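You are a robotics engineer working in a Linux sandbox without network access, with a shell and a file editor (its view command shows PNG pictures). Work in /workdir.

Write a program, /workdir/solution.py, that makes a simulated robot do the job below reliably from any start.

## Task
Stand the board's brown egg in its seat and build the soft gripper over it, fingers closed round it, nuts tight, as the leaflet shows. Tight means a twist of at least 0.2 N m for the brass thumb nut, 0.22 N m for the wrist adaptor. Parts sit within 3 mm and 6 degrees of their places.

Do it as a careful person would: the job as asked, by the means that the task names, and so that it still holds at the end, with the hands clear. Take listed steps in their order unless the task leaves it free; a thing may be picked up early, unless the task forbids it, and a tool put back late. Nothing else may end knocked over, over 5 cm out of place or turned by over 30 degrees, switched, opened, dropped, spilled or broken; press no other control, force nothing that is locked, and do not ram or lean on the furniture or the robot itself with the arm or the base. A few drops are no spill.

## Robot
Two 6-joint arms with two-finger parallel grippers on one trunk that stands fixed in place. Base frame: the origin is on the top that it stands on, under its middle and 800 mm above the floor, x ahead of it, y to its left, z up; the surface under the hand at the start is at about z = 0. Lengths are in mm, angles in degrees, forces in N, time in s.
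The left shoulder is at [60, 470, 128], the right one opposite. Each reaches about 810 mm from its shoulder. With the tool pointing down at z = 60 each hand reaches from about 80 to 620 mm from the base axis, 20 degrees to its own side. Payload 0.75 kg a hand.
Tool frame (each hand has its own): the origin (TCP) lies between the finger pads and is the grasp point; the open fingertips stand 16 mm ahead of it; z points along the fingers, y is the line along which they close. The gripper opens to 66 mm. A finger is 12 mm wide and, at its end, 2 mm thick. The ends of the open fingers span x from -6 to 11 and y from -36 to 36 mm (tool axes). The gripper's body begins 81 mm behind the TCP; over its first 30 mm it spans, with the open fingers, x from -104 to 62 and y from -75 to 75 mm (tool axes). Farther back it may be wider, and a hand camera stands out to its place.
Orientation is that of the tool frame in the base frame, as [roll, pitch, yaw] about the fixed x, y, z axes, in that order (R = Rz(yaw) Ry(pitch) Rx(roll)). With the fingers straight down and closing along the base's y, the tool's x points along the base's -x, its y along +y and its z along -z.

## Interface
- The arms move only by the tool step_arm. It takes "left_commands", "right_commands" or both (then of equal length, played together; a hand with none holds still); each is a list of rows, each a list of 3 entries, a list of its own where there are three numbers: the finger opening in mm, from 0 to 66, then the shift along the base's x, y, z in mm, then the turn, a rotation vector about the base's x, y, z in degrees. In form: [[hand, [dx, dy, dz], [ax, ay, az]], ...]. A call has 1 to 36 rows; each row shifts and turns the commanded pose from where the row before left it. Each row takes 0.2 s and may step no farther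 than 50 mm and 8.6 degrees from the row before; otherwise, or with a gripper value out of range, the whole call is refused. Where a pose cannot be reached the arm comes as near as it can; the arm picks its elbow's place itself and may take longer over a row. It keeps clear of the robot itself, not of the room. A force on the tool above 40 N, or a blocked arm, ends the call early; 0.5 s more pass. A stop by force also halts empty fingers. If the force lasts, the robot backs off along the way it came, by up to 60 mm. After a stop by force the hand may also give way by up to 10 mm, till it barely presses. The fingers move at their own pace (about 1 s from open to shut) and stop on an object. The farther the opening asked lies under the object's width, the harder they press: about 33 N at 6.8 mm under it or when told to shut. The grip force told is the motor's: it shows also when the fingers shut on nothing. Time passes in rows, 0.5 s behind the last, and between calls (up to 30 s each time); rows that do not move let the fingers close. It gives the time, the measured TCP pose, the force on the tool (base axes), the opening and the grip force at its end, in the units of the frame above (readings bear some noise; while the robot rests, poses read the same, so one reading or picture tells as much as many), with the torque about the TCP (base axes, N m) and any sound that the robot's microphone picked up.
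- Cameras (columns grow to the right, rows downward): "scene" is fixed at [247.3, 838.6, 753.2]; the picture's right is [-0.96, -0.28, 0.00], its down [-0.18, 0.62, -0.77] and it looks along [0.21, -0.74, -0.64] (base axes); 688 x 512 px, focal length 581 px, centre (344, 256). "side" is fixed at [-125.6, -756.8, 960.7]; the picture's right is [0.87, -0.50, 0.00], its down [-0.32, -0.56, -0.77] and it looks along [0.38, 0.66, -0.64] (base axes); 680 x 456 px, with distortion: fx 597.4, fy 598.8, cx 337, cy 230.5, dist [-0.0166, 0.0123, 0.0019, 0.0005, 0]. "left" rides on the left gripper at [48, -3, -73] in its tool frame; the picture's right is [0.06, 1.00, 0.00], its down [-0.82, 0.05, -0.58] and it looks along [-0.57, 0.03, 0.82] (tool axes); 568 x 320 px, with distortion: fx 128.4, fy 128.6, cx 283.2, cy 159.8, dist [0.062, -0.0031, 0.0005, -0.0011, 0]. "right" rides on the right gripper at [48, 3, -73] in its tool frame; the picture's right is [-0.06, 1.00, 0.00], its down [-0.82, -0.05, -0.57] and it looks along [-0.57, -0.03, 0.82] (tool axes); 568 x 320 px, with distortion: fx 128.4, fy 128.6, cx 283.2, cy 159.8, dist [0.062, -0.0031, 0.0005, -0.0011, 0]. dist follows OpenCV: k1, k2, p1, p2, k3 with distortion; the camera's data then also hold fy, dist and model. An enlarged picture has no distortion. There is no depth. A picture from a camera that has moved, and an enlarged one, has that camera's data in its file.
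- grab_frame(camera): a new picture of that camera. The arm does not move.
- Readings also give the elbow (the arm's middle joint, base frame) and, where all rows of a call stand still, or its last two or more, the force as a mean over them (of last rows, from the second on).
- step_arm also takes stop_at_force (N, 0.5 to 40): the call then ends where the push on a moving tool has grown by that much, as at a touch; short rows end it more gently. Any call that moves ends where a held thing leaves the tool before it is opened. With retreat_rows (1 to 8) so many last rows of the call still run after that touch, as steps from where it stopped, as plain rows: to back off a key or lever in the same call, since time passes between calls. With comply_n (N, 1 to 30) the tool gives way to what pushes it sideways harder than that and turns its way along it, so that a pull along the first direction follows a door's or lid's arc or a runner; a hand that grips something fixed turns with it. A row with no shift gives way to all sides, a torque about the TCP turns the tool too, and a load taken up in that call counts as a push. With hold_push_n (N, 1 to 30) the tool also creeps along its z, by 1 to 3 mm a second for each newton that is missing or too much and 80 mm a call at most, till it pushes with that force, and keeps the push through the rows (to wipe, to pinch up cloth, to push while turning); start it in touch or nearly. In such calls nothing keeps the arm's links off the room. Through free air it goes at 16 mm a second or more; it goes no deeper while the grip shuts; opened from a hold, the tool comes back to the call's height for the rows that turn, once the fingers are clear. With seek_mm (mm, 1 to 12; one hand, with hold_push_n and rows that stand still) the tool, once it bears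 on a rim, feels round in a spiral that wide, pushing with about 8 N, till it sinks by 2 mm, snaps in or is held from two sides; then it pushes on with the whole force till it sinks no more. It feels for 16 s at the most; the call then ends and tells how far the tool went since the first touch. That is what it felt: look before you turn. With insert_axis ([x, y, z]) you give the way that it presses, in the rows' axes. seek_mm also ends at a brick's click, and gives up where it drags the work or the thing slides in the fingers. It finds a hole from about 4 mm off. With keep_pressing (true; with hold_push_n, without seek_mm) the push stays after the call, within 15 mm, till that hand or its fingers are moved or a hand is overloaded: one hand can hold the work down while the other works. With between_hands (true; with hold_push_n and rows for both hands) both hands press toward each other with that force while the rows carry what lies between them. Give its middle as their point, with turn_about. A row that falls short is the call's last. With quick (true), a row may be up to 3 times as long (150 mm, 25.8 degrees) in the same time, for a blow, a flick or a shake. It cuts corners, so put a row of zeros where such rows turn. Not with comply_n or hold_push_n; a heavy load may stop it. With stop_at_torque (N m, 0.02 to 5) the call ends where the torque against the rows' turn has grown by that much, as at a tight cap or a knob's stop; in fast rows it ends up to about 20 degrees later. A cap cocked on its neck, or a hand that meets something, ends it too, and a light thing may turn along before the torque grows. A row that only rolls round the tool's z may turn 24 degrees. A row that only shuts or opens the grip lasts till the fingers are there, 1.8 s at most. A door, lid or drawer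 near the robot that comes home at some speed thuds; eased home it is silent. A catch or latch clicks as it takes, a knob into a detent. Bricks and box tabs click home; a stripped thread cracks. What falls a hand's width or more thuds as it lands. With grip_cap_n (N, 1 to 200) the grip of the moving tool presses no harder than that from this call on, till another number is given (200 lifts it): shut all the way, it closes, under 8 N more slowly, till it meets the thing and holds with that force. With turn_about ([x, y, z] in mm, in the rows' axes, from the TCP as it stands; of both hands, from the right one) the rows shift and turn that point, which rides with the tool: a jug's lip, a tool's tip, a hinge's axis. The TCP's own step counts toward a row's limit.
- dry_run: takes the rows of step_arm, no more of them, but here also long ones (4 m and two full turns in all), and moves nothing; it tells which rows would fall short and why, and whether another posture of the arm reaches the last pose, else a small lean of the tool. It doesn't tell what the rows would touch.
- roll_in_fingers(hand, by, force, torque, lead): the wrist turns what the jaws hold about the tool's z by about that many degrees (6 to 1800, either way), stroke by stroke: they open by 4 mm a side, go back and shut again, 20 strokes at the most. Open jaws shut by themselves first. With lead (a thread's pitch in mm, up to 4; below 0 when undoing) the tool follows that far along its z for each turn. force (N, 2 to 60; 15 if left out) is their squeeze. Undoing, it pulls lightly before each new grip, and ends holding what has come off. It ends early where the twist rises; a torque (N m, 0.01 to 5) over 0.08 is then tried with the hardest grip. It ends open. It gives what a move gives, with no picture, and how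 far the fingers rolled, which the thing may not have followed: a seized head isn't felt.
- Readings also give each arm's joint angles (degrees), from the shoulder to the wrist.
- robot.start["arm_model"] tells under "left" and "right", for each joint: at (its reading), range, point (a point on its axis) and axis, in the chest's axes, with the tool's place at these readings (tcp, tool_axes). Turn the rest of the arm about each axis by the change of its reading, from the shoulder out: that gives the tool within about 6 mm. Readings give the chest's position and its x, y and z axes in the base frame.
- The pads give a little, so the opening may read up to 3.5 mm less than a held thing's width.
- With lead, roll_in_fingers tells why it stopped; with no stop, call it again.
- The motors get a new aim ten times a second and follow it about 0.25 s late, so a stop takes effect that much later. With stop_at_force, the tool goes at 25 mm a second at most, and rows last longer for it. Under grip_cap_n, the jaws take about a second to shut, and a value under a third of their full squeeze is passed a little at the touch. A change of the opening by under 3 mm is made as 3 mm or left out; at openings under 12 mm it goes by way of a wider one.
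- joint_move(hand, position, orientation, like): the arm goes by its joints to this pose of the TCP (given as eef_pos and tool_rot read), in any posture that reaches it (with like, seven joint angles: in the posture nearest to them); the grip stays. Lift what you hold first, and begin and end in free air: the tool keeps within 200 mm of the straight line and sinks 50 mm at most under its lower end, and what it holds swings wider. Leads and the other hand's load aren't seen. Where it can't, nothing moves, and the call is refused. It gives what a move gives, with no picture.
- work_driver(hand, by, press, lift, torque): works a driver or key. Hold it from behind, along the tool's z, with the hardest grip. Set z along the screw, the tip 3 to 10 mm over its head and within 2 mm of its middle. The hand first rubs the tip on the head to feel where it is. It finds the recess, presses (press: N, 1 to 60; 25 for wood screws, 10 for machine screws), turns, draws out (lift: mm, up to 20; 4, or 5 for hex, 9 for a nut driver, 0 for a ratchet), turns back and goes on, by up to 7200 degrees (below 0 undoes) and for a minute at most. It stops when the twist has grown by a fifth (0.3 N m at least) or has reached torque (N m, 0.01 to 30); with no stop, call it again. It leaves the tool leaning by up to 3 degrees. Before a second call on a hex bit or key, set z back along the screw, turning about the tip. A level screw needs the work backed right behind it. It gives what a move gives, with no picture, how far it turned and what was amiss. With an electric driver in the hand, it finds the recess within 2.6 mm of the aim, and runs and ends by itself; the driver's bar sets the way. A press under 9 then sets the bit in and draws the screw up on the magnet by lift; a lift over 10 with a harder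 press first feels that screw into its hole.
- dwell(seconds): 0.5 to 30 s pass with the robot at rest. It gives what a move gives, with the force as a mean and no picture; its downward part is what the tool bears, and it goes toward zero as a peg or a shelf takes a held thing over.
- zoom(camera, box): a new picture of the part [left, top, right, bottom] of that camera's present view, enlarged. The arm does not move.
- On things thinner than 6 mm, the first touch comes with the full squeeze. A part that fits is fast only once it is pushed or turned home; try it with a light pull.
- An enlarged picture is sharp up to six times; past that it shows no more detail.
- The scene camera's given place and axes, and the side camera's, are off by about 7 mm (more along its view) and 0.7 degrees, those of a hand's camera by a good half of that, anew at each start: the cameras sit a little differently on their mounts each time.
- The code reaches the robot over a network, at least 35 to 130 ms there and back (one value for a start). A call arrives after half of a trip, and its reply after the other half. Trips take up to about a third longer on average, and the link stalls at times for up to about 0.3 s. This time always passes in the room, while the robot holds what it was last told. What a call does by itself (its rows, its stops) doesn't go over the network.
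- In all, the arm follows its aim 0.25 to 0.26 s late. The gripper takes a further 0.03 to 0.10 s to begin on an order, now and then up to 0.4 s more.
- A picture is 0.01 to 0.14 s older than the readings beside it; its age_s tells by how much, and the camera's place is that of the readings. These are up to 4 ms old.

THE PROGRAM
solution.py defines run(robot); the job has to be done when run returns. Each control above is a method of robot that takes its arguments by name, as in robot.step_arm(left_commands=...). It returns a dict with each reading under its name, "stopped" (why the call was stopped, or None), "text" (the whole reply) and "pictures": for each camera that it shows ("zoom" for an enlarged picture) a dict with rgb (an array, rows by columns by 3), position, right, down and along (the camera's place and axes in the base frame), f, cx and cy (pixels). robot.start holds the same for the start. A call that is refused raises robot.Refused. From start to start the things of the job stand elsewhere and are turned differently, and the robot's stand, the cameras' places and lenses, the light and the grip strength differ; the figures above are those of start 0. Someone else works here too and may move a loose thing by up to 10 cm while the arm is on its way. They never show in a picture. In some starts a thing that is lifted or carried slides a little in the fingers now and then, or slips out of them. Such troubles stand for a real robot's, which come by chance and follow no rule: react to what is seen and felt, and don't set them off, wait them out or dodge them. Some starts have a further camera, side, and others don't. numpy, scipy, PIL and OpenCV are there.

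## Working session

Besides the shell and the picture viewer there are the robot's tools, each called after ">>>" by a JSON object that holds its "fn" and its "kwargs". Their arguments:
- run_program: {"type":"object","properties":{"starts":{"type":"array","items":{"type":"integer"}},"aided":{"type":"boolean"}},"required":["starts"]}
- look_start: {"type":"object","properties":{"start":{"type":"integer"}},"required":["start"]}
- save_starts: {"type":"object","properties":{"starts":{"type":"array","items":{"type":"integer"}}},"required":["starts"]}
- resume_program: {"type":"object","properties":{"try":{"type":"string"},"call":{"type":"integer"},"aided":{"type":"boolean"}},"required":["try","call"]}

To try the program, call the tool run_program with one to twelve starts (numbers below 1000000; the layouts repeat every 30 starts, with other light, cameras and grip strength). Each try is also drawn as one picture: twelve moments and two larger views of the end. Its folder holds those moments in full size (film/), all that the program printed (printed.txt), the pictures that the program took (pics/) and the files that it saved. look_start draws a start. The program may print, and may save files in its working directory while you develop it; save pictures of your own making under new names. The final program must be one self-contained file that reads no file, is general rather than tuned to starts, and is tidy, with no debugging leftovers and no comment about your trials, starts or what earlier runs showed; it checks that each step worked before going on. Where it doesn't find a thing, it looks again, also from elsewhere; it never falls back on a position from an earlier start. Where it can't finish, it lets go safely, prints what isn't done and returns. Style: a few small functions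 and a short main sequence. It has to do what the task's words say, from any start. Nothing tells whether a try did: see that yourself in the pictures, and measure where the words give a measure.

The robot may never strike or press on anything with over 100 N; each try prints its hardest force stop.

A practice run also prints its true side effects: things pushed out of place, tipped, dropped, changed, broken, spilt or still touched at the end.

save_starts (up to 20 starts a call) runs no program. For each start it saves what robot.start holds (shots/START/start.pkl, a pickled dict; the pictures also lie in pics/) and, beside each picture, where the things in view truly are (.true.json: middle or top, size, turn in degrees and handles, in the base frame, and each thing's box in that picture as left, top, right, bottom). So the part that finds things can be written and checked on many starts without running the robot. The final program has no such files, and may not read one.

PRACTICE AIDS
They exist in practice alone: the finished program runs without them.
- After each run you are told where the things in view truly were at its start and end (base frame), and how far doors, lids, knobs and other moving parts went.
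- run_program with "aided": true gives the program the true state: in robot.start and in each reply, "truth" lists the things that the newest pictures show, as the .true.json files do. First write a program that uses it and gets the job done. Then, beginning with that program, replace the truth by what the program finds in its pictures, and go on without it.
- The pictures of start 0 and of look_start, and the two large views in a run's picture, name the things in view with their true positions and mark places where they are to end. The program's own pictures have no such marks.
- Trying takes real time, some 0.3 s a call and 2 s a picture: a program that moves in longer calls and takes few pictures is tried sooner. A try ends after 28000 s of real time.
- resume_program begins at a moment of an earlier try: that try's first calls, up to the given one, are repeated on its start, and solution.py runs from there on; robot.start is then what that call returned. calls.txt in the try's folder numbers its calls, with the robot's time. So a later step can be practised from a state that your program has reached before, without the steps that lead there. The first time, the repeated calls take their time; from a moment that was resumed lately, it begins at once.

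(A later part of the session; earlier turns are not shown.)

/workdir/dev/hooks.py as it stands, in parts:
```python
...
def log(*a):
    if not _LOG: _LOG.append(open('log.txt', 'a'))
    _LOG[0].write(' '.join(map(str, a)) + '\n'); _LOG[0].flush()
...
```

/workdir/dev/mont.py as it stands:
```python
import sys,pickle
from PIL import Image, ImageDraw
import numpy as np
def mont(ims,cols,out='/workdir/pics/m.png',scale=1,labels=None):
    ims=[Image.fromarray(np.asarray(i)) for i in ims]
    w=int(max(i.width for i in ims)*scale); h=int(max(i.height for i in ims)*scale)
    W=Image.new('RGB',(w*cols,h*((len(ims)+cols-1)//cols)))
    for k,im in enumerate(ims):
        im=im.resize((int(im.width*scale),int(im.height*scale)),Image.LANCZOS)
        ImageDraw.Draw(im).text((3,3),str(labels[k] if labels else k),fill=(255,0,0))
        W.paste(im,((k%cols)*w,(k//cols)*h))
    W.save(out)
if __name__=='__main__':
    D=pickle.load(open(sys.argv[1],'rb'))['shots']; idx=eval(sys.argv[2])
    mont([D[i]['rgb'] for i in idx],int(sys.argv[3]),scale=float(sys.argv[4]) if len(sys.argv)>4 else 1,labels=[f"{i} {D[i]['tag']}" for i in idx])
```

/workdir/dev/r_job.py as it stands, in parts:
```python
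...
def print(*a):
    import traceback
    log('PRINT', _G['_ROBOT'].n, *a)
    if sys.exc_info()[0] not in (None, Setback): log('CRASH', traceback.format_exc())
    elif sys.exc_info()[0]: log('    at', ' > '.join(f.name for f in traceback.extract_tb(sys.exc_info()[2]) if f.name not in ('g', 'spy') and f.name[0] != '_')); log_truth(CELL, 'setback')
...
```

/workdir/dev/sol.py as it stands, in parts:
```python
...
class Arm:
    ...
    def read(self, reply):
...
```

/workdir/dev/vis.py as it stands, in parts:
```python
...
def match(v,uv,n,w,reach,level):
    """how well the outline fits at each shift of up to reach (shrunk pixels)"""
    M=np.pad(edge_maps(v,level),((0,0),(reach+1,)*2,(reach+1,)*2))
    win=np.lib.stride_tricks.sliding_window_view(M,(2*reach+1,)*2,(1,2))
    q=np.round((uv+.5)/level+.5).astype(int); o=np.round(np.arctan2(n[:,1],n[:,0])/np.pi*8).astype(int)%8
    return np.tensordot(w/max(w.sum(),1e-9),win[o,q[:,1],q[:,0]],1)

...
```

```bash
cd /workdir/runs; awk '/^FIT ring 3/{p=1} /^FIT manifold/{p=0} p' 047_start112/log.txt | grep -vE "see .* (stand|board|palm|finger) True" | sed -E 's/TRUTH.*(ring \[[^]]*\] y[-0-9]* t[0-9]*).*(ring \[[^]]*\] y[-0-9]* t[0-9]*).*(ring \[[^]]*\] y[-0-9]* t[0-9]*).*/TRUTH \1 \2 \3/' | cut -c1-230 | head -120
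```

```text
FIT ring 3
look_round calls 1502-1520 t 1824 cpu 2.6 manifold [ -70.9 -165.8    5.2] tilt 0; egg [-62.4 357.8  11.8] tilt 85; adaptor [  23.6 -220.6   17.3] tilt 1; coupling [-80.4 -96.    5.1] tilt 7; ring [-173.8  277.4  -17.7] tilt 74
   see 1522 left stand None score 0.56 seen 15 sur 0 step [-0. -0. -0. -0. -0. -0.] doubt [0.5 0.4 0.5 0.1 0.1 0.1]
    identify ['ring'] 48 evidence 4.3 score 0.55 like 0.89 at [-165.2  271.7  -12.9] tilt 98
    identify ['coupling'] 48 evidence 3.8 score 0.64 like 0.55 at [-165.6  271.1  -12.4] tilt 88
    identify ['ring'] 2 evidence -2.2 score 0.50 like 0.11 at [-174.4  277.8  -25.1] tilt 112
   see 1526 left ring True score 0.62 seen 108 sur 13 step [-1.6  0.1 -1.   5.3  6.8  0. ] doubt [1.5 1.6 1.5 2.5 2.5 0.1]
confirm ring calls 1520-1526 t 1832 cpu 2.1 [-165.   270.4  -13.3] tilt 91
easiest calls 1526-1526 t 1832 cpu 0.5 ring [-165.   270.4  -13.3] tilt 91 left theta 50 tilt 42 rest None
   see 1529 left palm False score 0.56 seen 47 sur 1 / score 0.56 seen 47 sur 1 step [-1.3  0.1  0.5  0.1  0.1 -0.1] doubt [0.5 0.5 0.5 0.1 0.1 0.1]
   see 1530 left ring True score 0.59 seen 180 sur 7 step [-0.5 -0.2  0.2 -2.6  0.2  0. ] doubt [0.8 1.3 0.3 1.2 1.2 0.1]
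   see 1534 left palm False score 0.58 seen 53 sur 0 / score 0.58 seen 53 sur 0 step [-0.8 -0.5  0.1  0.1 -0.   0.1] doubt [0.6 0.7 0.4 0.1 0.1 0.1]
   see 1535 left ring False score 0.51 seen 189 sur 6 / score 0.50 seen 185 sur 1 step [ 0.1 -0.2 -0.6 -3.8 -2.5 -0. ] doubt [0.3 0.4 0.4 0.9 0.9 0.1]
pick ring calls 1526-1535 SETBACK the ring is not where it was
PRINT 1535 Once more: the ring is not where it was.
    at fit > fetch > pick > approach
    TRUTH setback seat [0, 1, 49] y27 t0; egg [0, 2, 83] y-153 t6; palm [12, -4, 203] y-110 t0; finger [7, -36, 146] y-80 t0; finger [28, 24, 146] y40 t0; ring [-38, 13, 203] y-60 t0; finger [-34, 13, 146] y159 t0; ring [30, 26, 2
recover calls 1535-1542 t 1846 cpu 0.4 
   see 1544 left palm None score 0.27 seen 9 sur 0 step [ 0.   0.   0.1 -0.   0.   0. ] doubt [0.5 0.5 0.5 0.1 0.1 0.1]
    identify ['ring'] 48 evidence 3.7 score 0.54 like 0.81 at [-164.4  271.2  -11.7] tilt 74
    identify ['ring'] 48 evidence 1.7 score 0.56 like 0.51 at [-169.3  275.5  -24.7] tilt 95
    identify ['coupling'] 48 evidence 3.5 score 0.59 like 0.62 at [-166.5  273.8  -14.7] tilt 88
    identify ['ring'] 2 evidence 3.6 score 0.53 like 0.80 at [-165.   270.9  -11.9] tilt 104
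   see 1548 left ring True score 0.56 seen 130 sur 1 step [-0.6 -0.4 -0.5  1.   1.4  0. ] doubt [1.6 1.6 1.5 2.5 2.5 0.1]
confirm ring calls 1542-1548 t 1853 cpu 2.7 [-165.2  271.   -11.8] tilt 75
easiest calls 1548-1548 t 1853 cpu 0.5 ring [-165.2  271.   -11.8] tilt 75 left theta 50 tilt 28 rest None
   see 1553 left ring True score 0.50 seen 171 sur 11 / score 0.60 seen 173 sur 8 step [-1.7  1.4  4.2  9.   6.2 -0. ] doubt [0.9 1.  1.  1.3 1.3 0.1]
   see 1557 left board False score 0.62 seen 118 sur 11 / score 0.62 seen 118 sur 7 / score 0.68 seen 119 sur 10 step [ 0.6  2.6  4.3 -0.6 -0.2  0.2] doubt [1.3 1.2 1.2 0.2 0.2 0.2]
   see 1558 left ring True score 0.65 seen 186 sur 13 step [ 1.8 -1.6 -1.1  2.5  2.7 -0. ] doubt [1.4 1.1 1.7 1.3 1.3 0.2]
    pinch 1560-1562 [1.6 0.1 0.1 0.2 0.  0.3] w 15.1 q [  63.6   27.9  101.5   -4.6   90.  -155.1]
pick ring calls 1548-1562 t 1876 cpu 1.8 back 50 width 15.1 off [-1.  -0.1 -0.9 -0.4  0.1  0.1]
   see 1566 left ring True score 0.63 seen 172 sur 7 step [ 0.6 -0.8 -0.9  2.   6.8 -0. ] doubt [1.1 0.7 1.2 2.6 3.6 0. ]
draw_out calls 1562-1566 t 1878 cpu 0.3 
   see 1570 left ring True score 0.36 seen 109 sur 2 / score 0.71 seen 101 sur 3 step [ 1.9 -0.9 -2.2  4.2  6.4  0. ] doubt [0.5 0.3 1.  1.1 1.2 0. ]
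   see 1570 left finger False score 0.62 seen 82 sur 8 / score 0.63 seen 83 sur 5 step [-0.2  0.3 -0.7  0.1  1.7 -0.1] doubt [0.2 0.3 1.2 0.4 0.4 0.4]
   see 1573 left ring True score 0.65 seen 108 sur 3 step [ 0.7 -0.2 -0.3 -0.8 -1.2  0. ] doubt [1.  0.6 1.5 1.3 1.3 0. ]
   see 1573 left finger False score 0.60 seen 101 sur 12 / score 0.61 seen 100 sur 1 / score 0.57 seen 110 sur 1 step [-2.   1.7  2.9  0.   0.1  5.1] doubt [0.3 0.3 1.1 0.4 0.4 0.4]
bring calls 1566-1575 t 1895 cpu 2.2 
   see 1576 left ring True score 0.67 seen 110 sur 0 step [-0.2  0.   0.1 -0.   0.7  0. ] doubt [0.8 0.4 1.2 1.  1.  0. ]
   see 1577 scene finger False score 0.59 seen 206 sur 22 / score 0.64 seen 202 sur 17 / score 0.63 seen 206 sur 2 step [ 0.3 -2.8  1.3 -2.9  1.2  0.1] doubt [0.2 0.4 0.5 0.2 0.3 0.2]
   see 1577 scene ring False score 0.61 seen 103 sur 17 step [-0.4 -0.   0.1  1.2 -2.3 -0.1] doubt [0.8 0.6 1.2 0.9 0.9 0.1]
   see 1578 side ring False score 0.61 seen 72 sur 2 step [-0.2  0.1  0.2 -1.1 -0.2  0. ] doubt [0.8 0.4 1.1 0.9 0.9 0.1]
    lead 1581 left bearing [5.5] F [ 2.6 -0.2  8.8] q [ 51.   33.5  60.4  54.9  47.5 107.5]
    lead 1582 left bearing [8.6] F [ 7.  -8.3 10.4] q [ 51.   33.3  61.6  56.   46.8 106.7]
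    lead 1583 left bearing [7.4] F [ 7.  -8.3  9.2] q [ 51.   33.   62.2  56.2  46.4 106.4]
    lead 1584 left bearing [8.8] F [  9.6 -10.2   9.9] q [ 51.   32.6  62.7  56.3  46.2 106.5]
    lead 1585 left bearing [10.3] F [  9.7 -10.5  13. ] q [ 51.   32.3  63.4  57.   45.7 105.5]
    lead 1586 left bearing [10.4] F [ 4.6 -4.  13.4] q [ 51.   32.2  63.8  57.5  45.4 104.7]
    lead 1587 left bearing [8.5] F [-2.5  4.3 10.7] q [ 51.   33.1  61.5  55.   47.5 107.7]
    press 1589 1 {} went [-0.3  0.3 -0.1] err [-46.1  51.5  25.5  -0.1   1.  176.9] F [-2.1  3.   4.8] mean [-2.69, 3.94, 6.43] w 14.5 t 3.0 
    lead 1589 left bearing [12.1 12.1  2.7  2.7] F [-2.1  3.   4.8] q [ 51.   33.8  59.5  52.1  49.3 110.7]
insert calls 1575-1589 SETBACK the left hand met something
PRINT 1589 Once more: the left hand met something.
    at fit > insert > align > align > settle > lead
    TRUTH setback seat [-19, -10, 48] y27 t0; egg [-20, -9, 82] y-153 t6; palm [-7, -15, 202] y-110 t0; finger [-14, -47, 143] y-80 t0; finger [8, 13, 145] y40 t0; ring [-57, 3, 202] y-60 t0; finger [-54, 2, 145] y159 t0; ring [11
   see 1601 left ring True score 0.40 seen 156 sur 8 / score 0.67 seen 157 sur 2 step [-0.6  0.6  2.1  4.5  5.6 -0. ] doubt [0.7 0.4 1.1 0.9 0.9 0. ]
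draw_out calls 1594-1601 t 1915 cpu 0.5 
   see 1604 left ring True score 0.68 seen 108 sur 1 step [-0.4  0.3  0.7  0.3 -0.5  0. ] doubt [1.2 0.7 1.3 1.3 1.3 0. ]
   see 1607 left ring True score 0.68 seen 115 sur 0 step [-0.2  0.2  0.3  0.4 -0.1  0. ] doubt [1.  0.5 1.1 1.  1.  0. ]
bring calls 1601-1609 t 1925 cpu 0.6 
release calls 1612-1618 t 1932 cpu 0.0 
put_down calls 1601-1618 t 1932 cpu 0.6 
unload calls 1593-1618 t 1932 cpu 2.1 
recover calls 1589-1618 t 1932 cpu 2.7 
   see 1620 left palm False score 0.61 seen 66 sur 7 / score 0.61 seen 65 sur 2 step [ 0.8 -1.4  0.8  0.2 -0.1 -0. ] doubt [0.6 0.6 0.5 0.2 0.2 0.2]
   see 1623 left stand False score 0.51 seen 12 sur 1 step [ 0.2 -0.5  0.5 -0.  -0.   0. ] doubt [0.5 0.5 0.6 0.1 0.1 0.1]
    identify ['ring'] 48 evidence 3.7 score 0.52 like 0.87 at [ 22.2 132.    9.1] tilt 76
    identify ['coupling'] 48 evidence 3.7 score 0.54 like 0.76 at [ 24.4 131.8   7.6] tilt 91
    identify ['ring'] 2 evidence 3.9 score 0.54 like 0.84 at [ 21.6 132.1   8.7] tilt 76
   see 1624 left ring True score 0.56 seen 106 sur 0 step [ 0.4  0.3 -0.2 -0.4  1.1 -0. ] doubt [1.6 1.6 1.5 2.5 2.5 0.1]
confirm ring calls 1618-1624 t 1937 cpu 2.2 [ 21.8 131.6   8.5] tilt 76
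easiest calls 1624-1624 t 1937 cpu 0.5 ring [ 21.8 131.6   8.5] tilt 76 right theta 20 tilt 56 rest None
   see 1630 right ring True score 0.60 seen 139 sur 8 step [-2.3  0.3 -0.3 -2.   0.6  0. ] doubt [1.3 0.9 0.5 1.2 1.2 0. ]
   see 1635 right ring True score 0.61 seen 165 sur 5 step [-0.3 -0.4  0.1 -1.   0.3  0. ] doubt [0.3 0.4 0.4 1.  0.9 0. ]
    pinch 1637-1638 [ 0.7 -1.9 -0.7  0.  -0.8  0.2] w 14.5 q [ 75.5  59.1  46.5 -58.   70.9 -84.8]
pick ring calls 1624-1638 t 1961 cpu 1.1 back 50 width 14.5 off [ 1.3  0.2 -1.3  0.6  0.5 -0. ]
   see 1642 right ring True score 0.70 seen 153 sur 12 step [-1.4  1.3 -0.5  8.9  9.3  0. ] doubt [0.9 0.9 1.2 3.2 3.2 0. ]
draw_out calls 1638-1642 t 1964 cpu 0.3 
   see 1645 right ring True score 0.62 seen 90 sur 1 step [-0.4  0.4  0.4 -0.8 -1.1 -0. ] doubt [0.6 0.7 0.6 1.2 1.2 0. ]
   see 1648 right ring True score 0.61 seen 102 sur 1 step [-0.4  0.4  0.4 -0.5 -0.4 -0. ] doubt [0.6 0.6 0.6 1.  1.  0. ]
   see 1648 right finger False score 0.56 seen 173 sur 5 / score 0.65 seen 194 sur 12 / score 0.65 seen 194 sur 1 step [ 0.9 -1.8  1.2 -2.2 -1.1  0.3] doubt [0.1 0.1 0.2 0.2 0.2 0.2]
bring calls 1642-1650 t 1975 cpu 1.7 
   see 1651 right ring True score 0.37 seen 114 sur 5 / score 0.66 seen 107 sur 14 step [-3.6  3.   3.8 19.2 19.6 -0. ] doubt [0.6 0.6 0.6 0.9 0.9 0. ]
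   see 1652 scene finger False score 0.58 seen 207 sur 2 / score 0.59 seen 208 sur 3 / score 0.60 seen 201 sur 3 step [ 1.9 -5.8  5.5 -0.5 -1.   0.6] doubt [0.4 0.4 0.6 0.3 0.3 0.3]
   see 1652 scene ring True score 0.65 seen 26 sur 0 step [-0.2  0.2  0.   0.1  0.1 -0. ] doubt [1.4 1.5 0.4 1.3 1.3 0.1]
   see 1653 side finger False score 0.53 seen 171 sur 4 / score 0.58 seen 162 sur 8 / score 0.62 seen 144 sur 9 step [-7.7 -6.4 -4.4 -5.   6.8  1.3] doubt [0.4 0.4 0.6 0.3 0.3 0.3]
   see 1653 side ring None  step [] doubt [0.4 0.7 0.2 1.1 1.  0.1]
   see 1664 right ring True score 0.38 seen 114 sur 1 / score 0.59 seen 81 sur 5 step [ 0.9 -0.8 -2.   7.4  8.5 -0. ] doubt [0.5 0.6 0.2 1.1 1.  0. ]
   see 1665 scene ring None  step [] doubt [1.4 1.5 0.2 1.3 1.3 0.1]
   see 1666 side ring True score 0.75 seen 13 sur 1 step [-1.4  1.6 -0.1  0.1 -0.  -0. ] doubt [1.4 1.5 0.2 1.3 1.3 0.1]
   see 1676 right ring True score 0.31 seen 100 sur 3 / score 0.79 seen 103 sur 28 step [-3.1  4.9  9.  -4.  -2.7 -0. ] doubt [0.3 0.3 0.1 1.3 1.3 0. ]
   see 1676 right finger False score 0.44 seen 155 sur 7 / score 0.64 seen 159 sur 11 / score 0.64 seen 159 sur 1 step [-1.2  0.6  1.1  1.2  1.4  0.5] doubt [0.3 0.2 0.2 0.2 0.2 0.3]
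   see 1677 scene ring None  step [] doubt [1.4 1.5 0.3 1.3 1.3 0.1]
   see 1678 side ring True score 0.74 seen 53 sur 15 step [ 5.2 -5.5  0.5  0.9 -0.6  0. ] doubt [1.4 1.5 0.2 1.3 1.3 0.1]
    align 1650-1688 [-0.8 -0.9 -0.4  0.2  0.6  0.9] doubt [0.8 0.6 0.7 1.  1.1 0.4]
    enter False -1.3,-1.2,-0.7|-2  -1.4,-1.4,-1.0|-0  -1.5,-1.3,-1.3|-3  -1.2,-1.2,-1.4|-1  -1.2,-1.3,-1.8|-1  -0.7,-1.4,-2.0|1  -1.3,-1.0,-3.0|1  -1.3,-0.8,-3.3|-1  -1.1,-0.9,-3.5|1  -0.6,-1.1,-3.6|-1  1.3,-1.1,-3.3|-0  1.0,-0.9,
   KEY 1701 the right tool went since the first touch [-2.8, -3.2, -2.8]
   KEY 1701 stopped in row 2 (right hand) it sank and bears again, or is held from two sides; the commanded pose is now the measured one
    press 1701 3 {'seek_mm': 3} went [-3.1 -3.1 -3. ] err [-1.5  2.8 15.3  1.   0.7 -0.1] F [0.6 2.3 1.5] mean [2.07, -0.59, 4.44] w 13.3 t 12.6 (right hand): it sank and bears again, or is held from two sides; the commanded pose 
    press 1702 11 {} went [ 1.5  1.6 -1.7] err [ 0.1  0.9 13.9 -0.5 -0.9 -0.2] F [-1.2 -1.3  7.6] mean [0.25, 0.15, 4.51] w 13.6 t 1.8 
    press 1703 11 {} went [ 0.5  0.  -7.1] err [ 0.3  0.4  6.7 -0.6 -0.9 -0.1] F [1.  2.1 7.3] mean [-0.68, -0.22, 8.19] w 13.6 t 1.7 
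    press 1704 11 {} went [ 0.1 -0.1 -1.1] err [ 0.2  0.3  5.7 -1.  -1.5 -0.1] F [-2.1  0.6 10. ] mean [-2.33, -1.25, 10.14] w 13.3 t 1.8 
    press 1705 11 {} went [ 0.2 -0.  -0.1] err [ 0.2  0.1  5.6 -1.1 -1.7 -0.1] F [-3.2 -1.5 11. ] mean [-2.62, -1.31, 11.72] w 13.3 t 1.8 
    press 1706 14 {} went [ 0.4  0.2 -0.1] err [ 0.4 -0.3  5.6 -1.6 -2.1 -0.1] F [-5.3 -4.3 18. ] mean [-5.36, -3.84, 13.82] w 13.3 t 1.8 
    press 1707 1 {} went [-0.3 -1.1  3.5] err [-1.   0.3  8.9 -0.1 -0.3 -0.1] F [2.2 0.4 4.8] mean [2.09, 2.13, 6.72] w 13.6 t 3.0 
   see 1708 right ring True score 0.66 seen 105 sur 27 step [ 0.1 -0.1  1.3 -0.4 -2.1 -0. ] doubt [0.2 0.2 0.1 1.  1.  0. ]
    holds 1708 True short 10.3 misfit 10.4 mm 0.2 deg
insert calls 1650-1708 t 2043 cpu 9.7 
release finger calls 1708-1713 t 2049 cpu 0.0 
   see 1715 right ring True score 0.66 seen 98 sur 8 step [-0.6  0.9  4.  -0.8 -0.8  0. ] doubt [1.5 1.5 1.5 2.5 2.5 0.2]
   see 1719 right ring True score 0.44 seen 119 sur 7 / score 0.63 seen 113 sur 5 step [-4.7  0.7  3.8  0.9 -2.2  0.1] doubt [1.1 1.1 0.7 1.2 1.2 0.2]
   see 1722 right stand None score 0.49 seen 10 sur 0 step [-0.   0.1 -0.  -0.  -0.   0.1] doubt [0.5 0.6 0.4 0.2 0.2 0.4]
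   see 1722 right ring True score 0.70 seen 126 sur 22 step [ 5.9 -1.4  5.4 -1.3  3.8  0. ] doubt [1.8 0.6 1.7 1.4 1.4 0.2]
   see 1725 right ring True score 0.49 seen 118 sur 6 / score 0.70 seen 118 sur 1 step [-2.4  1.5 -1.6  0.  -1.8  0.2] doubt [0.3 0.4 0.9 1.  1.  0.3]
    misfit 22.1 mm 2.8 deg [-0.5  0.3 22.1  0.5 -2.7  0. ] doubt [1.5 1.6 2.3 1.4 1.4 0. ] stand [  9.8 -23.3 -18.9] board [359.3 -53.5  -0.2]
    TRUTH inspect seat [-20, -9, 49] y27 t0; egg [-20, -9, 83] y-153 t6; palm [-8, -14, 203] y-110 t0; finger [-14, -48, 146] y-80 t0; finger [8, 13, 146] y40 t0; ring [-58, 3, 203] y-60 t0; finger [-54, 2, 146] y159 t0; ring [11,
inspect ring calls 1713-1725 SETBACK the ring does not sit right
PRINT 1725 Once more: the ring does not sit right.
    at fit > inspect > inspect > inspect
    TRUTH setback seat [-20, -9, 49] y27 t0; egg [-20, -9, 83] y-153 t6; palm [-8, -14, 203] y-110 t0; finger [-14, -48, 146] y-80 t0; finger [8, 13, 146] y40 t0; ring [-58, 3, 203] y-60 t0; finger [-54, 2, 146] y159 t0; ring [11,
```

```bash
cd /workdir/dev; export OMP_NUM_THREADS=1; cat mo.py; python3 mo.py 047_start112 '1520<n<1580'
```

```text
import sys,glob
from mont import mont
from PIL import Image
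f=sorted(glob.glob('/workdir/runs/%s/o/*.jpg'%(sys.argv[1] if 'start' in sys.argv[1] else sys.argv[1]+'*')))
if len(sys.argv)>2: f=[x for x in f if eval(sys.argv[2],{'n':int(x.split('/')[-1][:4]),'s':x})]
f=f[-24:]
cols=3 if len(f)<=6 else 4
mont([Image.open(x).convert('RGB') for x in f],cols,scale=.9 if cols==3 else .68,labels=[x.split('/')[-1][:-4] for x in f])
```

View /workdir/pics/m.png

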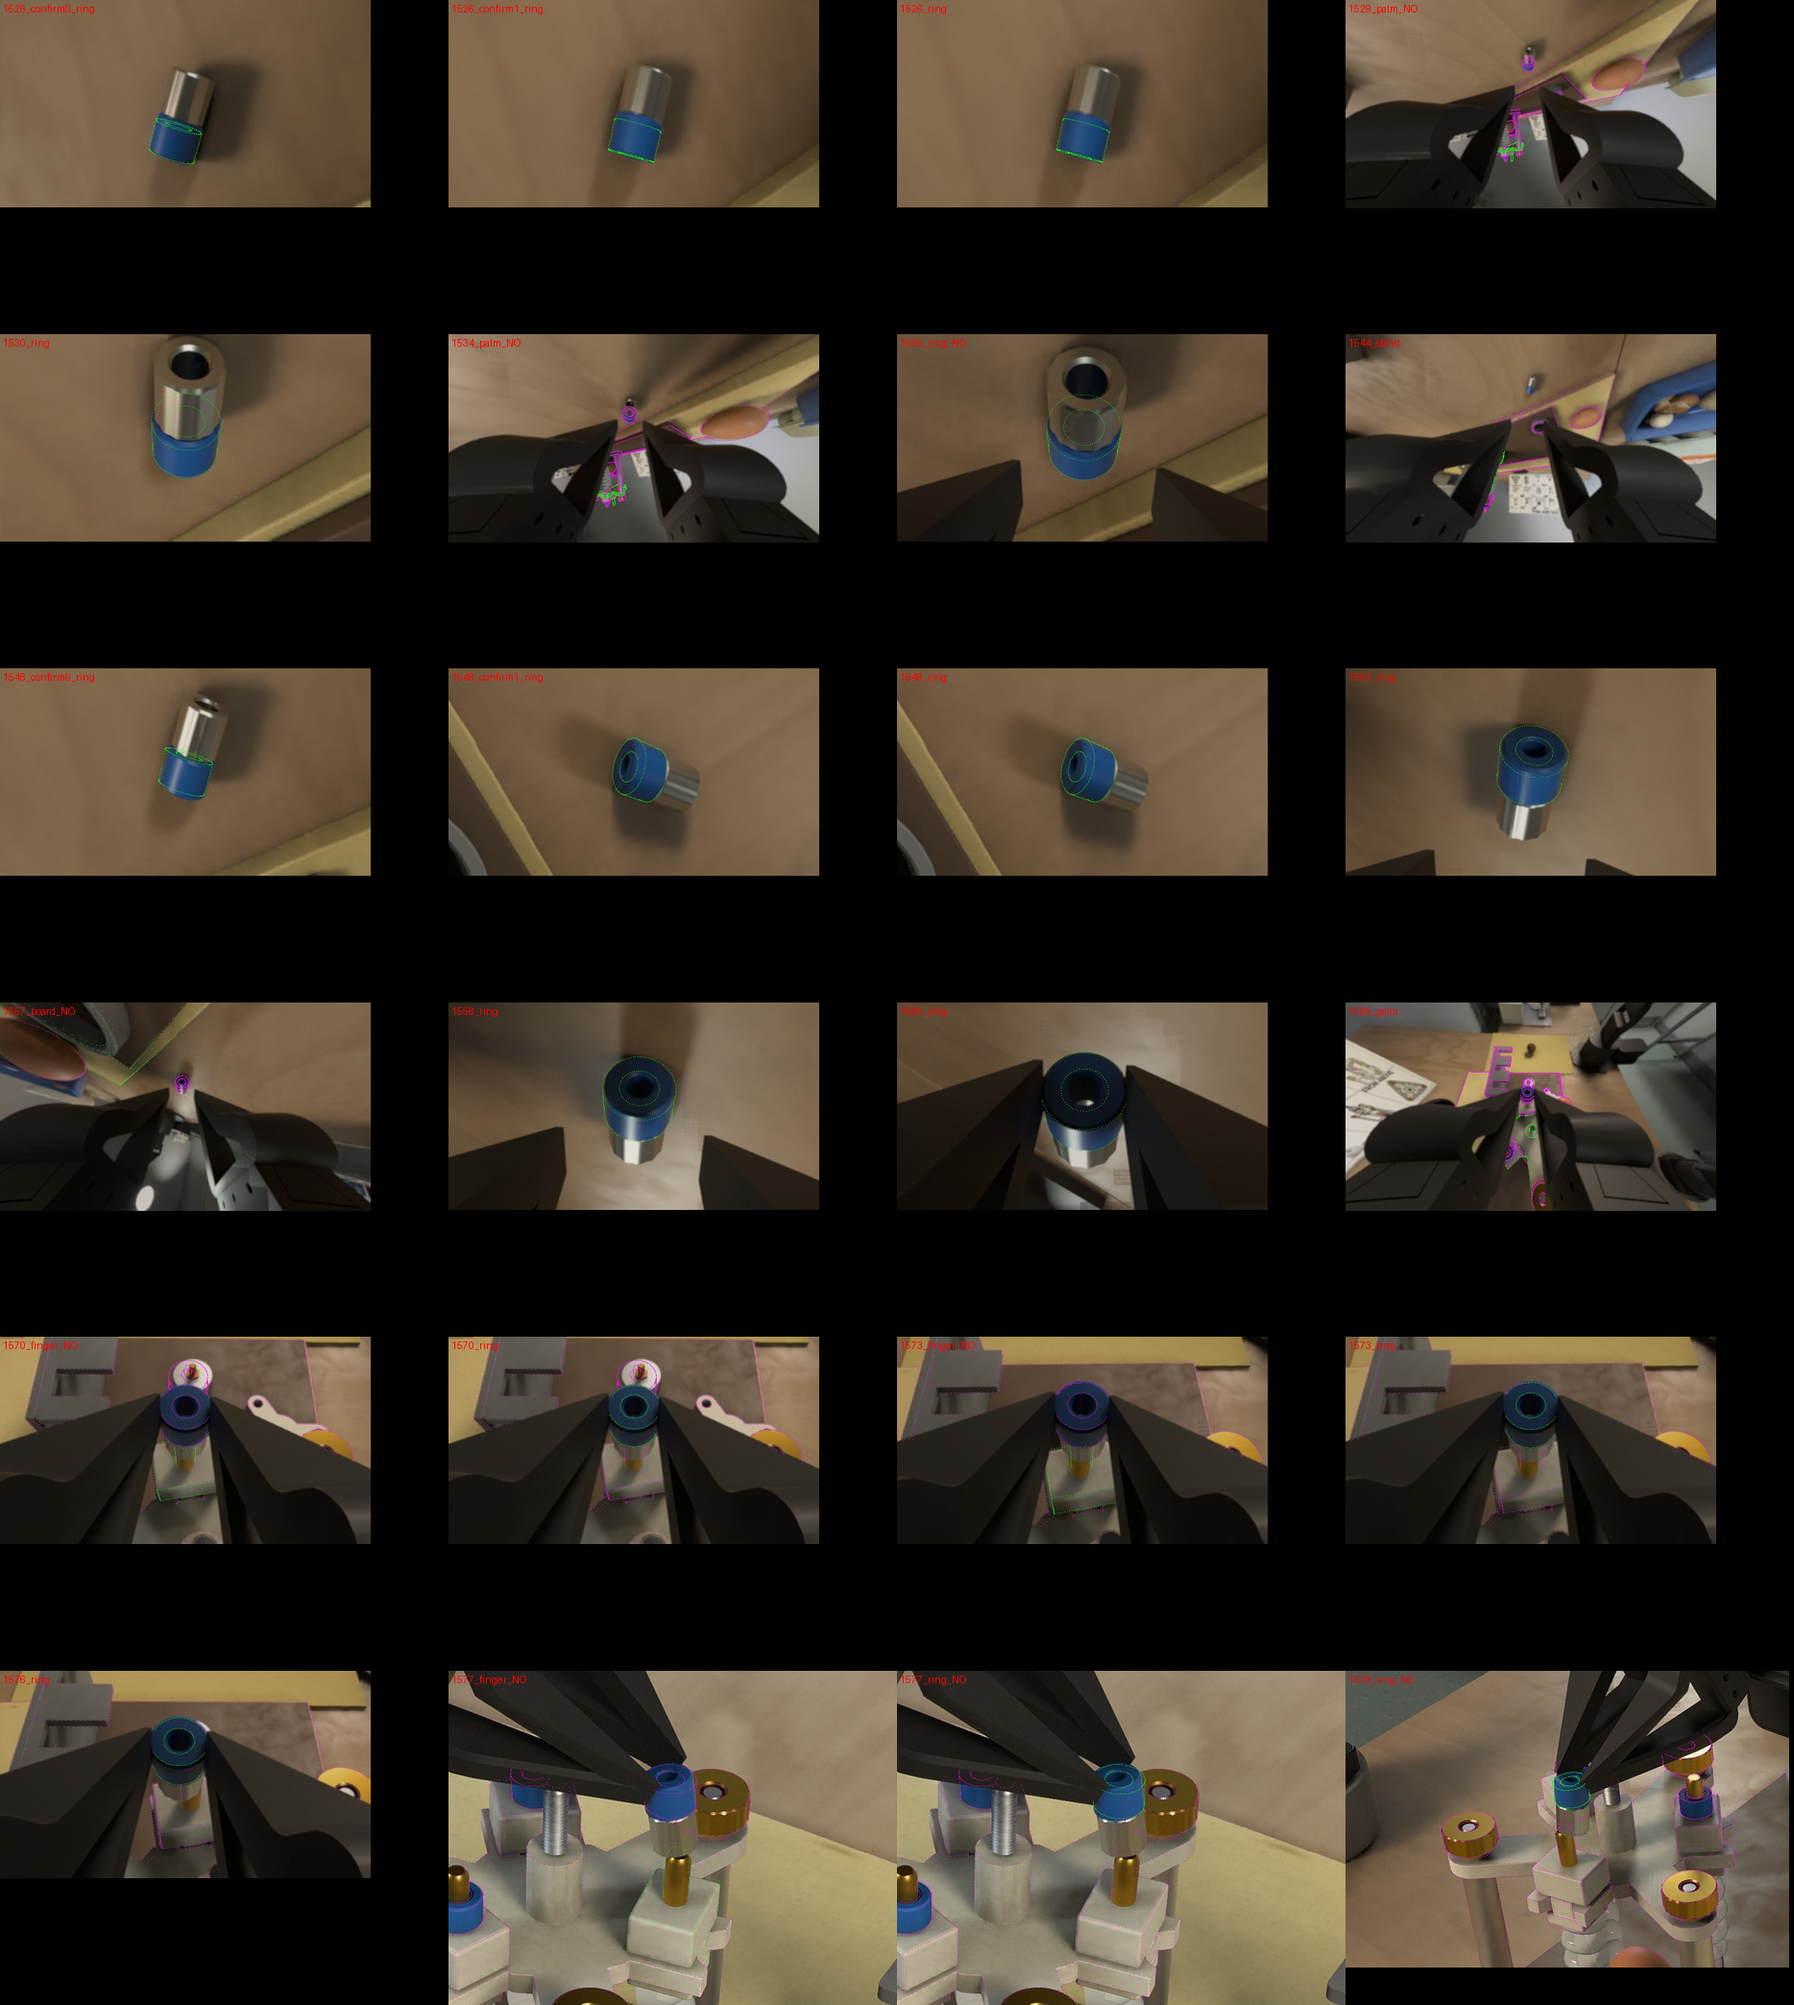

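```bash
cd /workdir; cat src/c_vision.py; ls runs/*/cf_*.pkl | wc -l; du -sh runs; df -h /workdir | tail -1; ls runs/047_start112 | head -30
```

```text
# ------------------------------------------------------------------------------------------------ vision

Marks = namedtuple('Marks', 'points normals weights pixels across gain')
Fit = namedtuple('Fit', 'pose step info score seen')

# Middle and spread of the logarithms of brightness, red over green and green over blue, next to the board's.
TINTS = {'blue': ((-.3, -.85, -.7), (2.5, .55, .55)), 'brass': ((-.4, .1, 1), (2, .4, .6)),
         'shell': ((.15, .2, .2), (1, .12, .18)), 'black': ((-1.4, -.18, -.18), (1.05, .14, .16)),
         'white': ((.85, -.16, -.11), (.6, .08, .1)), 'metal': ((.4, -.18, -.15), (.9, .1, .13))}


class View:
    """A picture, with the pose that its camera had and the shapes that stood about."""

    def __init__(self, picture):
        self.rgb, self.dist = picture['rgb'], picture.get('dist')
        self.focal = np.array([picture['f'], picture.get('fy', picture['f'])])
        self.centre = np.array([picture['cx'], picture['cy']]) - .5
        self.size = np.array(self.rgb.shape[1::-1])
        self.image = cv2.GaussianBlur(np.sqrt(self.rgb.astype(np.float32) + 4) * 16, (0, 0), .8)
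        u, _, vt = np.linalg.svd(np.array([picture[k] for k in ('right', 'down', 'along')]).T)
        self.told = frame(u @ vt, picture['position'])
        self.pose, self.blockers, self.maps = self.told, [], {}

    def project(self, points):
        """The pixels of points in the camera's frame."""
        flat = points[..., :2] / np.maximum(points[..., 2:], 1e-3)
        if self.dist is not None:
            k1, k2, p1, p2, k3 = self.dist
            r2, a, b = np.minimum((flat ** 2).sum(-1, keepdims=True), 9), flat[..., :1], flat[..., 1:]
            flat = flat * (1 + k1 * r2 + k2 * r2 ** 2 + k3 * r2 ** 3) + np.concatenate(
                [2 * p1 * a * b + p2 * (r2 + 2 * a * a), p1 * (r2 + 2 * b * b) + 2 * p2 * a * b], -1)
        return flat * self.focal + self.centre

    def pixel(self, points):
        return self.project(move(inv(self.pose), points))

    def ray(self, pixel):
        """The direction in which a pixel of an enlarged picture looks."""
        return self.pose[:3, :3] @ unit(np.r_[(pixel - self.centre) / self.focal, 1])

    def inside(self, pixels, margin=2):
        return ((pixels > margin) & (pixels < self.size - 1 - margin)).all(-1)

    def marks(self, shape, T, owner=None, blocked=True):
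        """Where the edges of a shape at pose T would show."""
        eye, local = self.pose[:3, 3], inv(self.pose) @ T
        points, normals, lengths = shape.outline(move(inv(T), eye))
        seen = move(local, points)
        keep = np.flatnonzero(self.inside(self.project(seen)) & (seen[:, 2] > 15))
        for other, body, place in self.blockers:
            if blocked and other is not owner:
                probes = move(inv(place) @ T, points[keep] + .4 * normals[keep])
                origin = move(inv(place), eye)
                keep = keep[~body.hides(probes + .6 * unit(origin - probes), origin)]
        seen, outward = seen[keep], normals[keep] @ local[:3, :3].T
        pixels = self.project(seen)
        tangent = (self.project(seen + .05 * np.cross(outward, unit(seen))) - pixels) / .05
        across = unit(tangent[:, ::-1] * (1, -1))
        gain = ((self.project(seen + .05 * outward) - pixels) / .05 * across).sum(1)
        weights = np.minimum(lengths[keep] * norm(tangent, axis=1), 4) / 4
        return Marks(points[keep], normals[keep], weights, pixels, across * np.sign(gain)[:, None], abs(gain))

    def shows(self, points, owner=None):
        """Which of the points are in the picture, and not hidden."""
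        seen = self.inside(self.pixel(points)) & (move(inv(self.pose), points)[:, 2] > 15)
        for other, body, place in self.blockers:
            if other is not owner:
                seen[seen] = ~body.hides(move(inv(place), points[seen]), move(inv(place), self.pose[:3, 3]))
        return seen

    def peaks(self, marks, reach):
        """Offsets and strengths of the four best picture edges across each mark."""
        steps = np.arange(-reach - 1, reach + 1.01, .5)
        grid = marks.pixels[:, None] + steps[:, None] * marks.across[:, None]
        sideways = marks.across[:, None, ::-1] * (-1.5, 1.5)
        profile = sum(cv2.remap(self.image, (grid + k * sideways).astype(np.float32), None, cv2.INTER_LINEAR,
                                borderMode=cv2.BORDER_REPLICATE) for k in (-1, 0, 1)) / 3
        slope = norm(profile[:, 2:] - profile[:, :-2], axis=2)
        a, b, c = slope[:, :-2], slope[:, 1:-1], slope[:, 2:]
        peak = (b > a) & (b >= c)
        offsets = steps[2:-2] + peak * .25 * (a - c) / np.minimum(a - 2 * b + c, -1e-6)
        strengths = peak * (b * b / (b * b + 49)) ** 1.5
        best = np.argsort(-strengths / (1 + (steps[2:-2] / reach) ** 2), axis=1)[:, :4]
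        return np.take_along_axis(offsets, best, 1), np.take_along_axis(strengths, best, 1)

    def edge_maps(self, shrink):
        """The strength of the edges in eight directions, in a shrunken copy of the picture."""
        if shrink not in self.maps:
            image = cv2.resize(self.image, None, fx=1 / shrink, fy=1 / shrink, interpolation=cv2.INTER_AREA)
            gx, gy = (cv2.Sobel(image, -1, *d, scale=1 / 8) for d in ((1, 0), (0, 1)))
            xx, yy, xy = (gx * gx).sum(2), (gy * gy).sum(2), (gx * gy).sum(2)
            maps = []
            for a in np.arange(8, dtype=np.float32) * np.pi / 8:
                power = xx * np.cos(a) ** 2 + yy * np.sin(a) ** 2 + xy * np.sin(2 * a)
                edge = cv2.GaussianBlur((power / (xx + yy + 1e-6)) ** 3 * power / (power + 25), (0, 0), .8)
                maps.append(edge - .7 * cv2.blur(edge, (11, 11)))
            self.maps[shrink] = np.array(maps)
        return self.maps[shrink]

    def support(self, pixels, across, shrink):
        """The edge strength at these pixels, across these directions."""
        maps = self.edge_maps(shrink)
        u, v = np.moveaxis(((pixels + .5) / shrink).astype(int), -1, 0)
        way = np.round(np.arctan2(across[..., 1], across[..., 0]) / np.pi * 8).astype(int) % 8
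        return maps[way, v.clip(0, maps.shape[1] - 1), u.clip(0, maps.shape[2] - 1)] * self.inside(pixels)

    def tint(self, name):
        """How well each pixel has this tint."""
        if name not in self.maps:
            logs = np.log((cv2.blur(self.rgb, (3, 3)) + 6.) / (self.camera.board_colour() + 6), dtype=np.float32)
            features = np.dstack([logs.mean(2), logs[..., :2] - logs[..., 1:]])
            middle, width = np.float32(TINTS[name])
            self.maps[name] = np.exp(-np.square(np.square((features - middle) / width)).sum(2))
        return self.maps[name]

    def paint(self, shape, T):
        """A picture that numbers the tints which a shape at pose T would show."""
        labels = np.full(self.rgb.shape[:2], 255, np.uint8)
        for k in np.argsort(-norm(move(T, shape.balls[:, :3]) - self.pose[:3, 3], axis=1)):
            corners = move(inv(self.pose) @ T, shape.corners[k])
            if shape.tints[k] and corners[:, 2].min() > 5:
                outline = cv2.convexHull(self.project(corners).round().astype(np.int32))
                cv2.fillConvexPoly(labels, outline, list(TINTS).index(shape.tints[k]))
        return labels

    def likeness(self, shape, T):
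        """The share of a shape's picture that has the tints it should have."""
        labels = self.paint(shape, T)
        shares = [self.tint(name)[labels == k] for k, name in enumerate(TINTS) if name in shape.tints]
        return sum(share.sum() for share in shares) / (sum(map(len, shares)) + 1)

    def patches(self, name, centres, radius):
        """How much more of a tint there is on balls of this radius than round them, known things aside."""
        alike = [k for k, other in enumerate(TINTS) if other == name or {name, other} == {'white', 'metal'}]
        known = np.any([np.isin(self.paint(shape, T), alike) for _, shape, T in self.blockers], 0)
        table = cv2.integral(self.tint(name) * (1 - cv2.dilate(known.astype(np.uint8), np.ones((5, 5)))))
        seen, sums = move(inv(self.pose), centres), []
        for size in (.7, 1.1, 1.9):
            half = size * radius * self.focal / np.maximum(seen[:, 2:], 30)
            (u0, v0), (u1, v1) = [(self.project(seen) + 1 + k * half).astype(int).clip(0, self.size).T for k in (-1, 1)]
            sums.append((table[v1, u1] - table[v0, u1] - table[v1, u0] + table[v0, u0], (u1 - u0) * (v1 - v0)))
        inner, outer = sums[0], np.subtract(sums[2], sums[1])
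        return inner[0] / np.maximum(inner[1], 1) - .4 * outer[0] / np.maximum(outer[1], 1)

    def slide(self, marks, reach):
        """The shift of up to reach pixels that lays the marks on the picture's edges, and how well."""
        shrink = int(np.clip(np.ceil(reach / 12), 1, 4))
        steps = np.arange(-(reach // shrink), reach // shrink + 1) * shrink
        shifts = np.stack(np.meshgrid(steps, steps), -1).reshape(-1, 2)
        few = slice(None, None, len(marks.weights) // 200 + 1)
        weights = marks.weights[few]
        scores = self.support(marks.pixels[few] + shifts[:, None], marks.across[few], shrink) @ weights
        scores *= (1 - .15 * (shifts ** 2).sum(1) / reach ** 2) / weights.sum()
        return shifts[scores.argmax()], scores.max()


def attraction(offsets, strengths, expected, sigma):
    """How far the nearby edges draw each mark, and how sure it is that there is one."""
    weights = strengths * np.exp(-.5 * ((offsets - expected[:, None]) / sigma) ** 2)
    total = weights.sum(1)
    return (weights * offsets).sum(1) / np.maximum(total, 1e-9) - expected, total / (total + .12)


def sensitivity(marks):
    """Pixels that each mark moves across its edge for a twist of the shape."""
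    return np.c_[marks.normals, np.radians(np.cross(marks.points, marks.normals))] * marks.gain[:, None]


def refine(shape, start, doubt, views, owner=None, widths=(4, 2, 1), guess=None, slack=0.01):
    """Fits a shape to the edges in the views. Its pose is start, with the covariance doubt.

    Each view may also be off by a shift of about slack (mm), and may show the shape a little too fat or too big.
    """
    size = 6 + 4 * len(views)
    x, prior = np.zeros(size), np.zeros((size, size))
    x[:6], prior[:6, :6] = 0 if guess is None else guess, np.linalg.inv(doubt + 1e-8 * np.eye(6))
    prior[6:, 6:] = np.linalg.inv(spread(*[(slack, slack, .12, .25 / shape.radius)] * len(views)))
    for width in widths:
        rows = []
        for i, view in enumerate(views):
            marks = view.marks(shape, start @ untwist(x[:6]), owner)
            if len(marks.weights) > 5:
                slope, own = np.zeros((len(marks.weights), size)), slice(6 + 4 * i, 10 + 4 * i)
                outward = ((marks.pixels - marks.pixels.mean(0)) * marks.across).sum(1)
                slope[:, :6] = sensitivity(marks)
                slope[:, own] = np.c_[marks.across * marks.gain[:, None], marks.gain + 2, outward]
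                marks = marks._replace(pixels=marks.pixels + marks.across * (slope[:, own] @ x[own])[:, None])
                rows.append((slope, marks.weights, *view.peaks(marks, int(2.5 * width + 1))))
        if not rows:
            return Fit(start, np.zeros(6), np.zeros((6, 6)), 0, 0)
        slope, weights, offsets, strengths = map(np.concatenate, zip(*rows))
        step = np.zeros(size)
        for k in range(8):
            sigma = width * (1 - .05 * k)
            pull, sure = attraction(offsets, strengths, slope @ step, sigma)
            weighted = slope.T * weights * sure / max(sigma, 1) ** 2
            info = weighted @ slope + prior
            step += np.linalg.solve(info, weighted @ pull - prior @ (x + step)) * (1.5 if 0 < k < 6 else 1)
        x += step
    sure = attraction(offsets, strengths, slope @ step, 1)[1]
    info = info[:6, :6] - info[:6, 6:] @ np.linalg.solve(info[6:, 6:], info[6:, :6]) - prior[:6, :6]
    return Fit(start @ untwist(x[:6]), x[:6], info, weights @ sure / weights.sum(), weights.sum())


def track(shape, start, doubt, view, owner=None):
    """Fits a shape in one view, searching as widely as the doubt about its pose calls for."""
    marks = view.marks(shape, start, owner)
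    if len(marks.weights) < 6:
        return Fit(start, np.zeros(6), np.zeros((6, 6)), 0, 0)
    slope = sensitivity(marks)
    blur = np.sqrt(np.average(((slope @ doubt) * slope).sum(1), weights=marks.weights))
    widths = [w for w in (4, 2.5) if w < 1.5 * blur] + [1.6, 1]
    draws = np.random.default_rng(0).multivariate_normal(np.zeros(6), doubt, 12 * (blur > 4), 'ignore')
    guesses = []
    for guess in np.r_[np.zeros((1, 6)), draws, -draws][:25 * (blur > 2)]:
        marks = view.marks(shape, start @ untwist(guess), owner)
        if len(marks.weights) > 5:
            slope = sensitivity(marks)
            shift, score = view.slide(marks, int(min(3.5 * blur, 60)))
            gain = doubt @ (slope.T * marks.weights)
            guesses.append((score, guess + np.linalg.solve(gain @ slope + np.eye(6), gain @ marks.across @ shift)))
    guesses = [None] + [guess for _, guess in sorted(guesses, key=lambda g: -g[0])[:3]]
    fits = [refine(shape, start, doubt, [view], owner, widths, guess) for guess in guesses]
    return max(fits, key=lambda fit: fit.score - .003 * surprise(fit, doubt))


def identify(shape, poses, centre, views, owner=None):
    """Tries a shape in all these poses about a point. Gives the weight of the evidence, and the best fit."""
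    guesses = []
    for T in pose(at=centre) @ poses:
        info, pull, total = .02 * np.eye(3), np.zeros(3), 0
        for view in views:
            marks, axes = view.marks(shape, T, owner, blocked=False), view.pose[:3, :2]
            if len(marks.weights) > 5:
                scale = view.focal[0] / norm(view.pose[:3, 3] - centre)
                shift, score = view.slide(marks, int(min(5 + shape.radius / 6, 19) * scale) + 1)
                info, pull = info + axes @ axes.T, pull + axes @ shift / scale
                total += score * marks.weights.sum() ** .5
        guesses.append((total, pose(at=np.linalg.solve(info, pull)) @ T))
    found = []
    for _, T in sorted(guesses, key=lambda guess: -guess[0])[:6]:
        widths = [w for w in (8, 6, 4) if w < (1.2 + shape.radius / 12) * scale_of(views, centre)] + [2.5, 1.5, 1]
        fit = refine(shape, T, loose(shape.middle, 4, 15), views, owner, widths, slack=1.5)
        likeness = np.mean([view.likeness(shape, fit.pose) for view in views])
        found.append(((fit.score + .5 * likeness - .7) * fit.seen ** .5, fit, likeness))
    return max(found, key=lambda item: item[0])


def scale_of(views, point):
    """The pixels to a millimetre at a point."""
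    return np.mean([view.focal[0] / norm(view.pose[:3, 3] - point) for view in views])


def surprise(fit, doubt):
    return fit.step @ np.linalg.solve(doubt + 1e-6 * np.eye(6), fit.step)


293
7.0G	runs
/dev/vda        252G  8.6G   73G  11% /
calls.txt
cf_105.pkl
cf_1329.pkl
cf_1408.pkl
cf_1419.pkl
cf_1526.pkl
cf_1548.pkl
cf_1624.pkl
cf_1735.pkl
cf_175.pkl
cf_1891.pkl
cf_2031.pkl
cf_2228.pkl
cf_2399.pkl
cf_2420.pkl
cf_247.pkl
cf_42.pkl
cf_543.pkl
cf_781.pkl
cf_826.pkl
ck_1068.pkl
ck_1225.pkl
ck_1323.pkl
ck_1401.pkl
ck_1408.pkl
ck_1502.pkl
ck_1535.pkl
ck_1589.pkl
ck_168.pkl
ck_1725.pkl
```

```bash
cd /workdir/runs; python3 - <<'E'
import glob,re
for d in sorted(glob.glob('04[4-7]_start*')):
    try: L=open(d+'/log.txt').read().split('\n')
    except: continue
    best={}
    for l in L:
        m=re.match(r"\s+identify \['(\w+)'\] \d+ evidence (\S+) score (\S+) like (\S+) at (\[.*\]) tilt (\d+)",l)
        if m:
            k=m[1]
            if k not in best or float(m[2])>best[k][0]: best[k]=(float(m[2]),float(m[3]),float(m[4]),m[6])
        elif l.startswith('confirm'):
            if 'ring' in best and 'coupling' in best: print(d[:12],l[:34],'R',best['ring'],'C',best['coupling'],'SETB' if 'SETBACK' in l else '')
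            best={}
E
```

```text
047_start103 confirm ring calls 1066-1072 t 129 R (9.6, 0.84, 0.88, '177') C (4.2, 0.61, 0.7, '24') 
047_start103 confirm ring calls 1134-1140 t 136 R (10.0, 0.87, 0.89, '0') C (6.4, 0.88, 0.72, '0') 
047_start103 confirm ring calls 1206-1213 t 146 R (9.0, 0.84, 0.87, '107') C (5.1, 0.8, 0.59, '74') 
047_start103 confirm ring calls 1238-1244 t 150 R (8.0, 0.8, 0.87, '107') C (2.4, 0.49, 0.78, '38') 
047_start103 confirm coupling calls 1500-1506 t R (6.2, 0.72, 0.86, '91') C (8.0, 0.81, 0.76, '89') 
047_start103 confirm coupling calls 1514-1520 t R (4.6, 0.61, 0.87, '82') C (8.0, 0.82, 0.8, '90') 
047_start112 confirm ring calls 1323-1329 t 162 R (6.6, 0.77, 0.7, '4') C (3.5, 0.68, 0.6, '26') 
047_start112 confirm ring calls 1401-1408 SETBA R (5.1, 0.6, 0.9, '84') C (5.5, 0.7, 0.66, '90') SETB
047_start112 confirm ring calls 1412-1419 t 172 R (7.9, 0.79, 0.92, '91') C (2.4, 0.55, 0.66, '28') 
047_start112 confirm ring calls 1520-1526 t 183 R (4.3, 0.55, 0.89, '98') C (3.8, 0.64, 0.55, '88') 
047_start112 confirm ring calls 1542-1548 t 185 R (3.7, 0.54, 0.81, '74') C (3.5, 0.59, 0.62, '88') 
047_start112 confirm ring calls 1618-1624 t 193 R (3.9, 0.54, 0.84, '76') C (3.7, 0.54, 0.76, '91') 
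047_start112 confirm coupling calls 2393-2399 S R (9.3, 0.86, 0.89, '180') C (5.7, 0.86, 0.69, '2') SETB
047_start112 confirm coupling calls 2414-2420 S R (9.5, 0.86, 0.89, '0') C (6.0, 0.87, 0.7, '1') SETB
047_start115 confirm ring calls 1217-1223 t 162 R (8.4, 0.86, 0.9, '179') C (1.4, 0.51, 0.6, '56') 
047_start115 confirm ring calls 1291-1297 t 171 R (9.0, 0.84, 0.88, '1') C (5.7, 0.85, 0.7, '0') 
047_start115 confirm ring calls 1361-1367 t 180 R (6.3, 0.77, 0.79, '87') C (2.1, 0.7, 0.39, '86') 
047_start115 confirm coupling calls 1789-1795 t R (4.3, 0.6, 0.79, '94') C (6.1, 0.7, 0.71, '88') 
047_start115 confirm coupling calls 1840-1846 t R (4.7, 0.6, 0.84, '81') C (6.0, 0.68, 0.78, '86') 
047_start119 confirm ring calls 1206-1212 t 153 R (9.3, 0.85, 0.87, '1') C (5.7, 0.83, 0.67, '1') 
047_start119 confirm ring calls 1304-1311 t 167 R (9.4, 0.84, 0.87, '180') C (5.8, 0.87, 0.63, '1') 
047_start119 confirm ring calls 1378-1384 t 175 R (9.1, 0.85, 0.85, '179') C (3.9, 0.71, 0.67, '13') 
047_start119 confirm coupling calls 1767-1775 t R (3.5, 0.56, 0.75, '50') C (6.5, 0.74, 0.71, '86') 
047_start97 confirm ring calls 1443-1450 t 165 R (8.7, 0.83, 0.88, '180') C (5.3, 0.81, 0.72, '1') 
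047_start97 confirm ring calls 1573-1579 t 177 R (7.3, 0.74, 0.91, '92') C (2.5, 0.55, 0.69, '37') 
047_start97 confirm ring calls 1664-1670 t 187 R (8.9, 0.85, 0.84, '1') C (4.5, 0.83, 0.54, '1') 
047_start97 confirm ring calls 1775-1781 t 198 R (8.2, 0.82, 0.8, '179') C (4.7, 0.81, 0.61, '5') 
047_start97 confirm ring calls 1880-1886 t 209 R (7.1, 0.75, 0.94, '86') C (4.1, 0.6, 0.86, '30') 
047_start99 confirm ring calls 1241-1247 t 159 R (8.4, 0.85, 0.77, '177') C (3.2, 0.63, 0.58, '6') 
047_start99 confirm ring calls 1310-1316 t 168 R (9.4, 0.86, 0.84, '179') C (5.1, 0.83, 0.61, '1') 
047_start99 confirm ring calls 1389-1395 t 177 R (7.5, 0.8, 0.74, '178') C (1.8, 0.55, 0.59, '44') 
047_start99 confirm coupling calls 1746-1752 S R (5.2, 0.59, 0.91, '111') C (5.1, 0.67, 0.67, '87') SETB
047_start99 confirm coupling calls 1767-1773 t R (5.7, 0.64, 0.87, '67') C (6.5, 0.73, 0.74, '87') 
```

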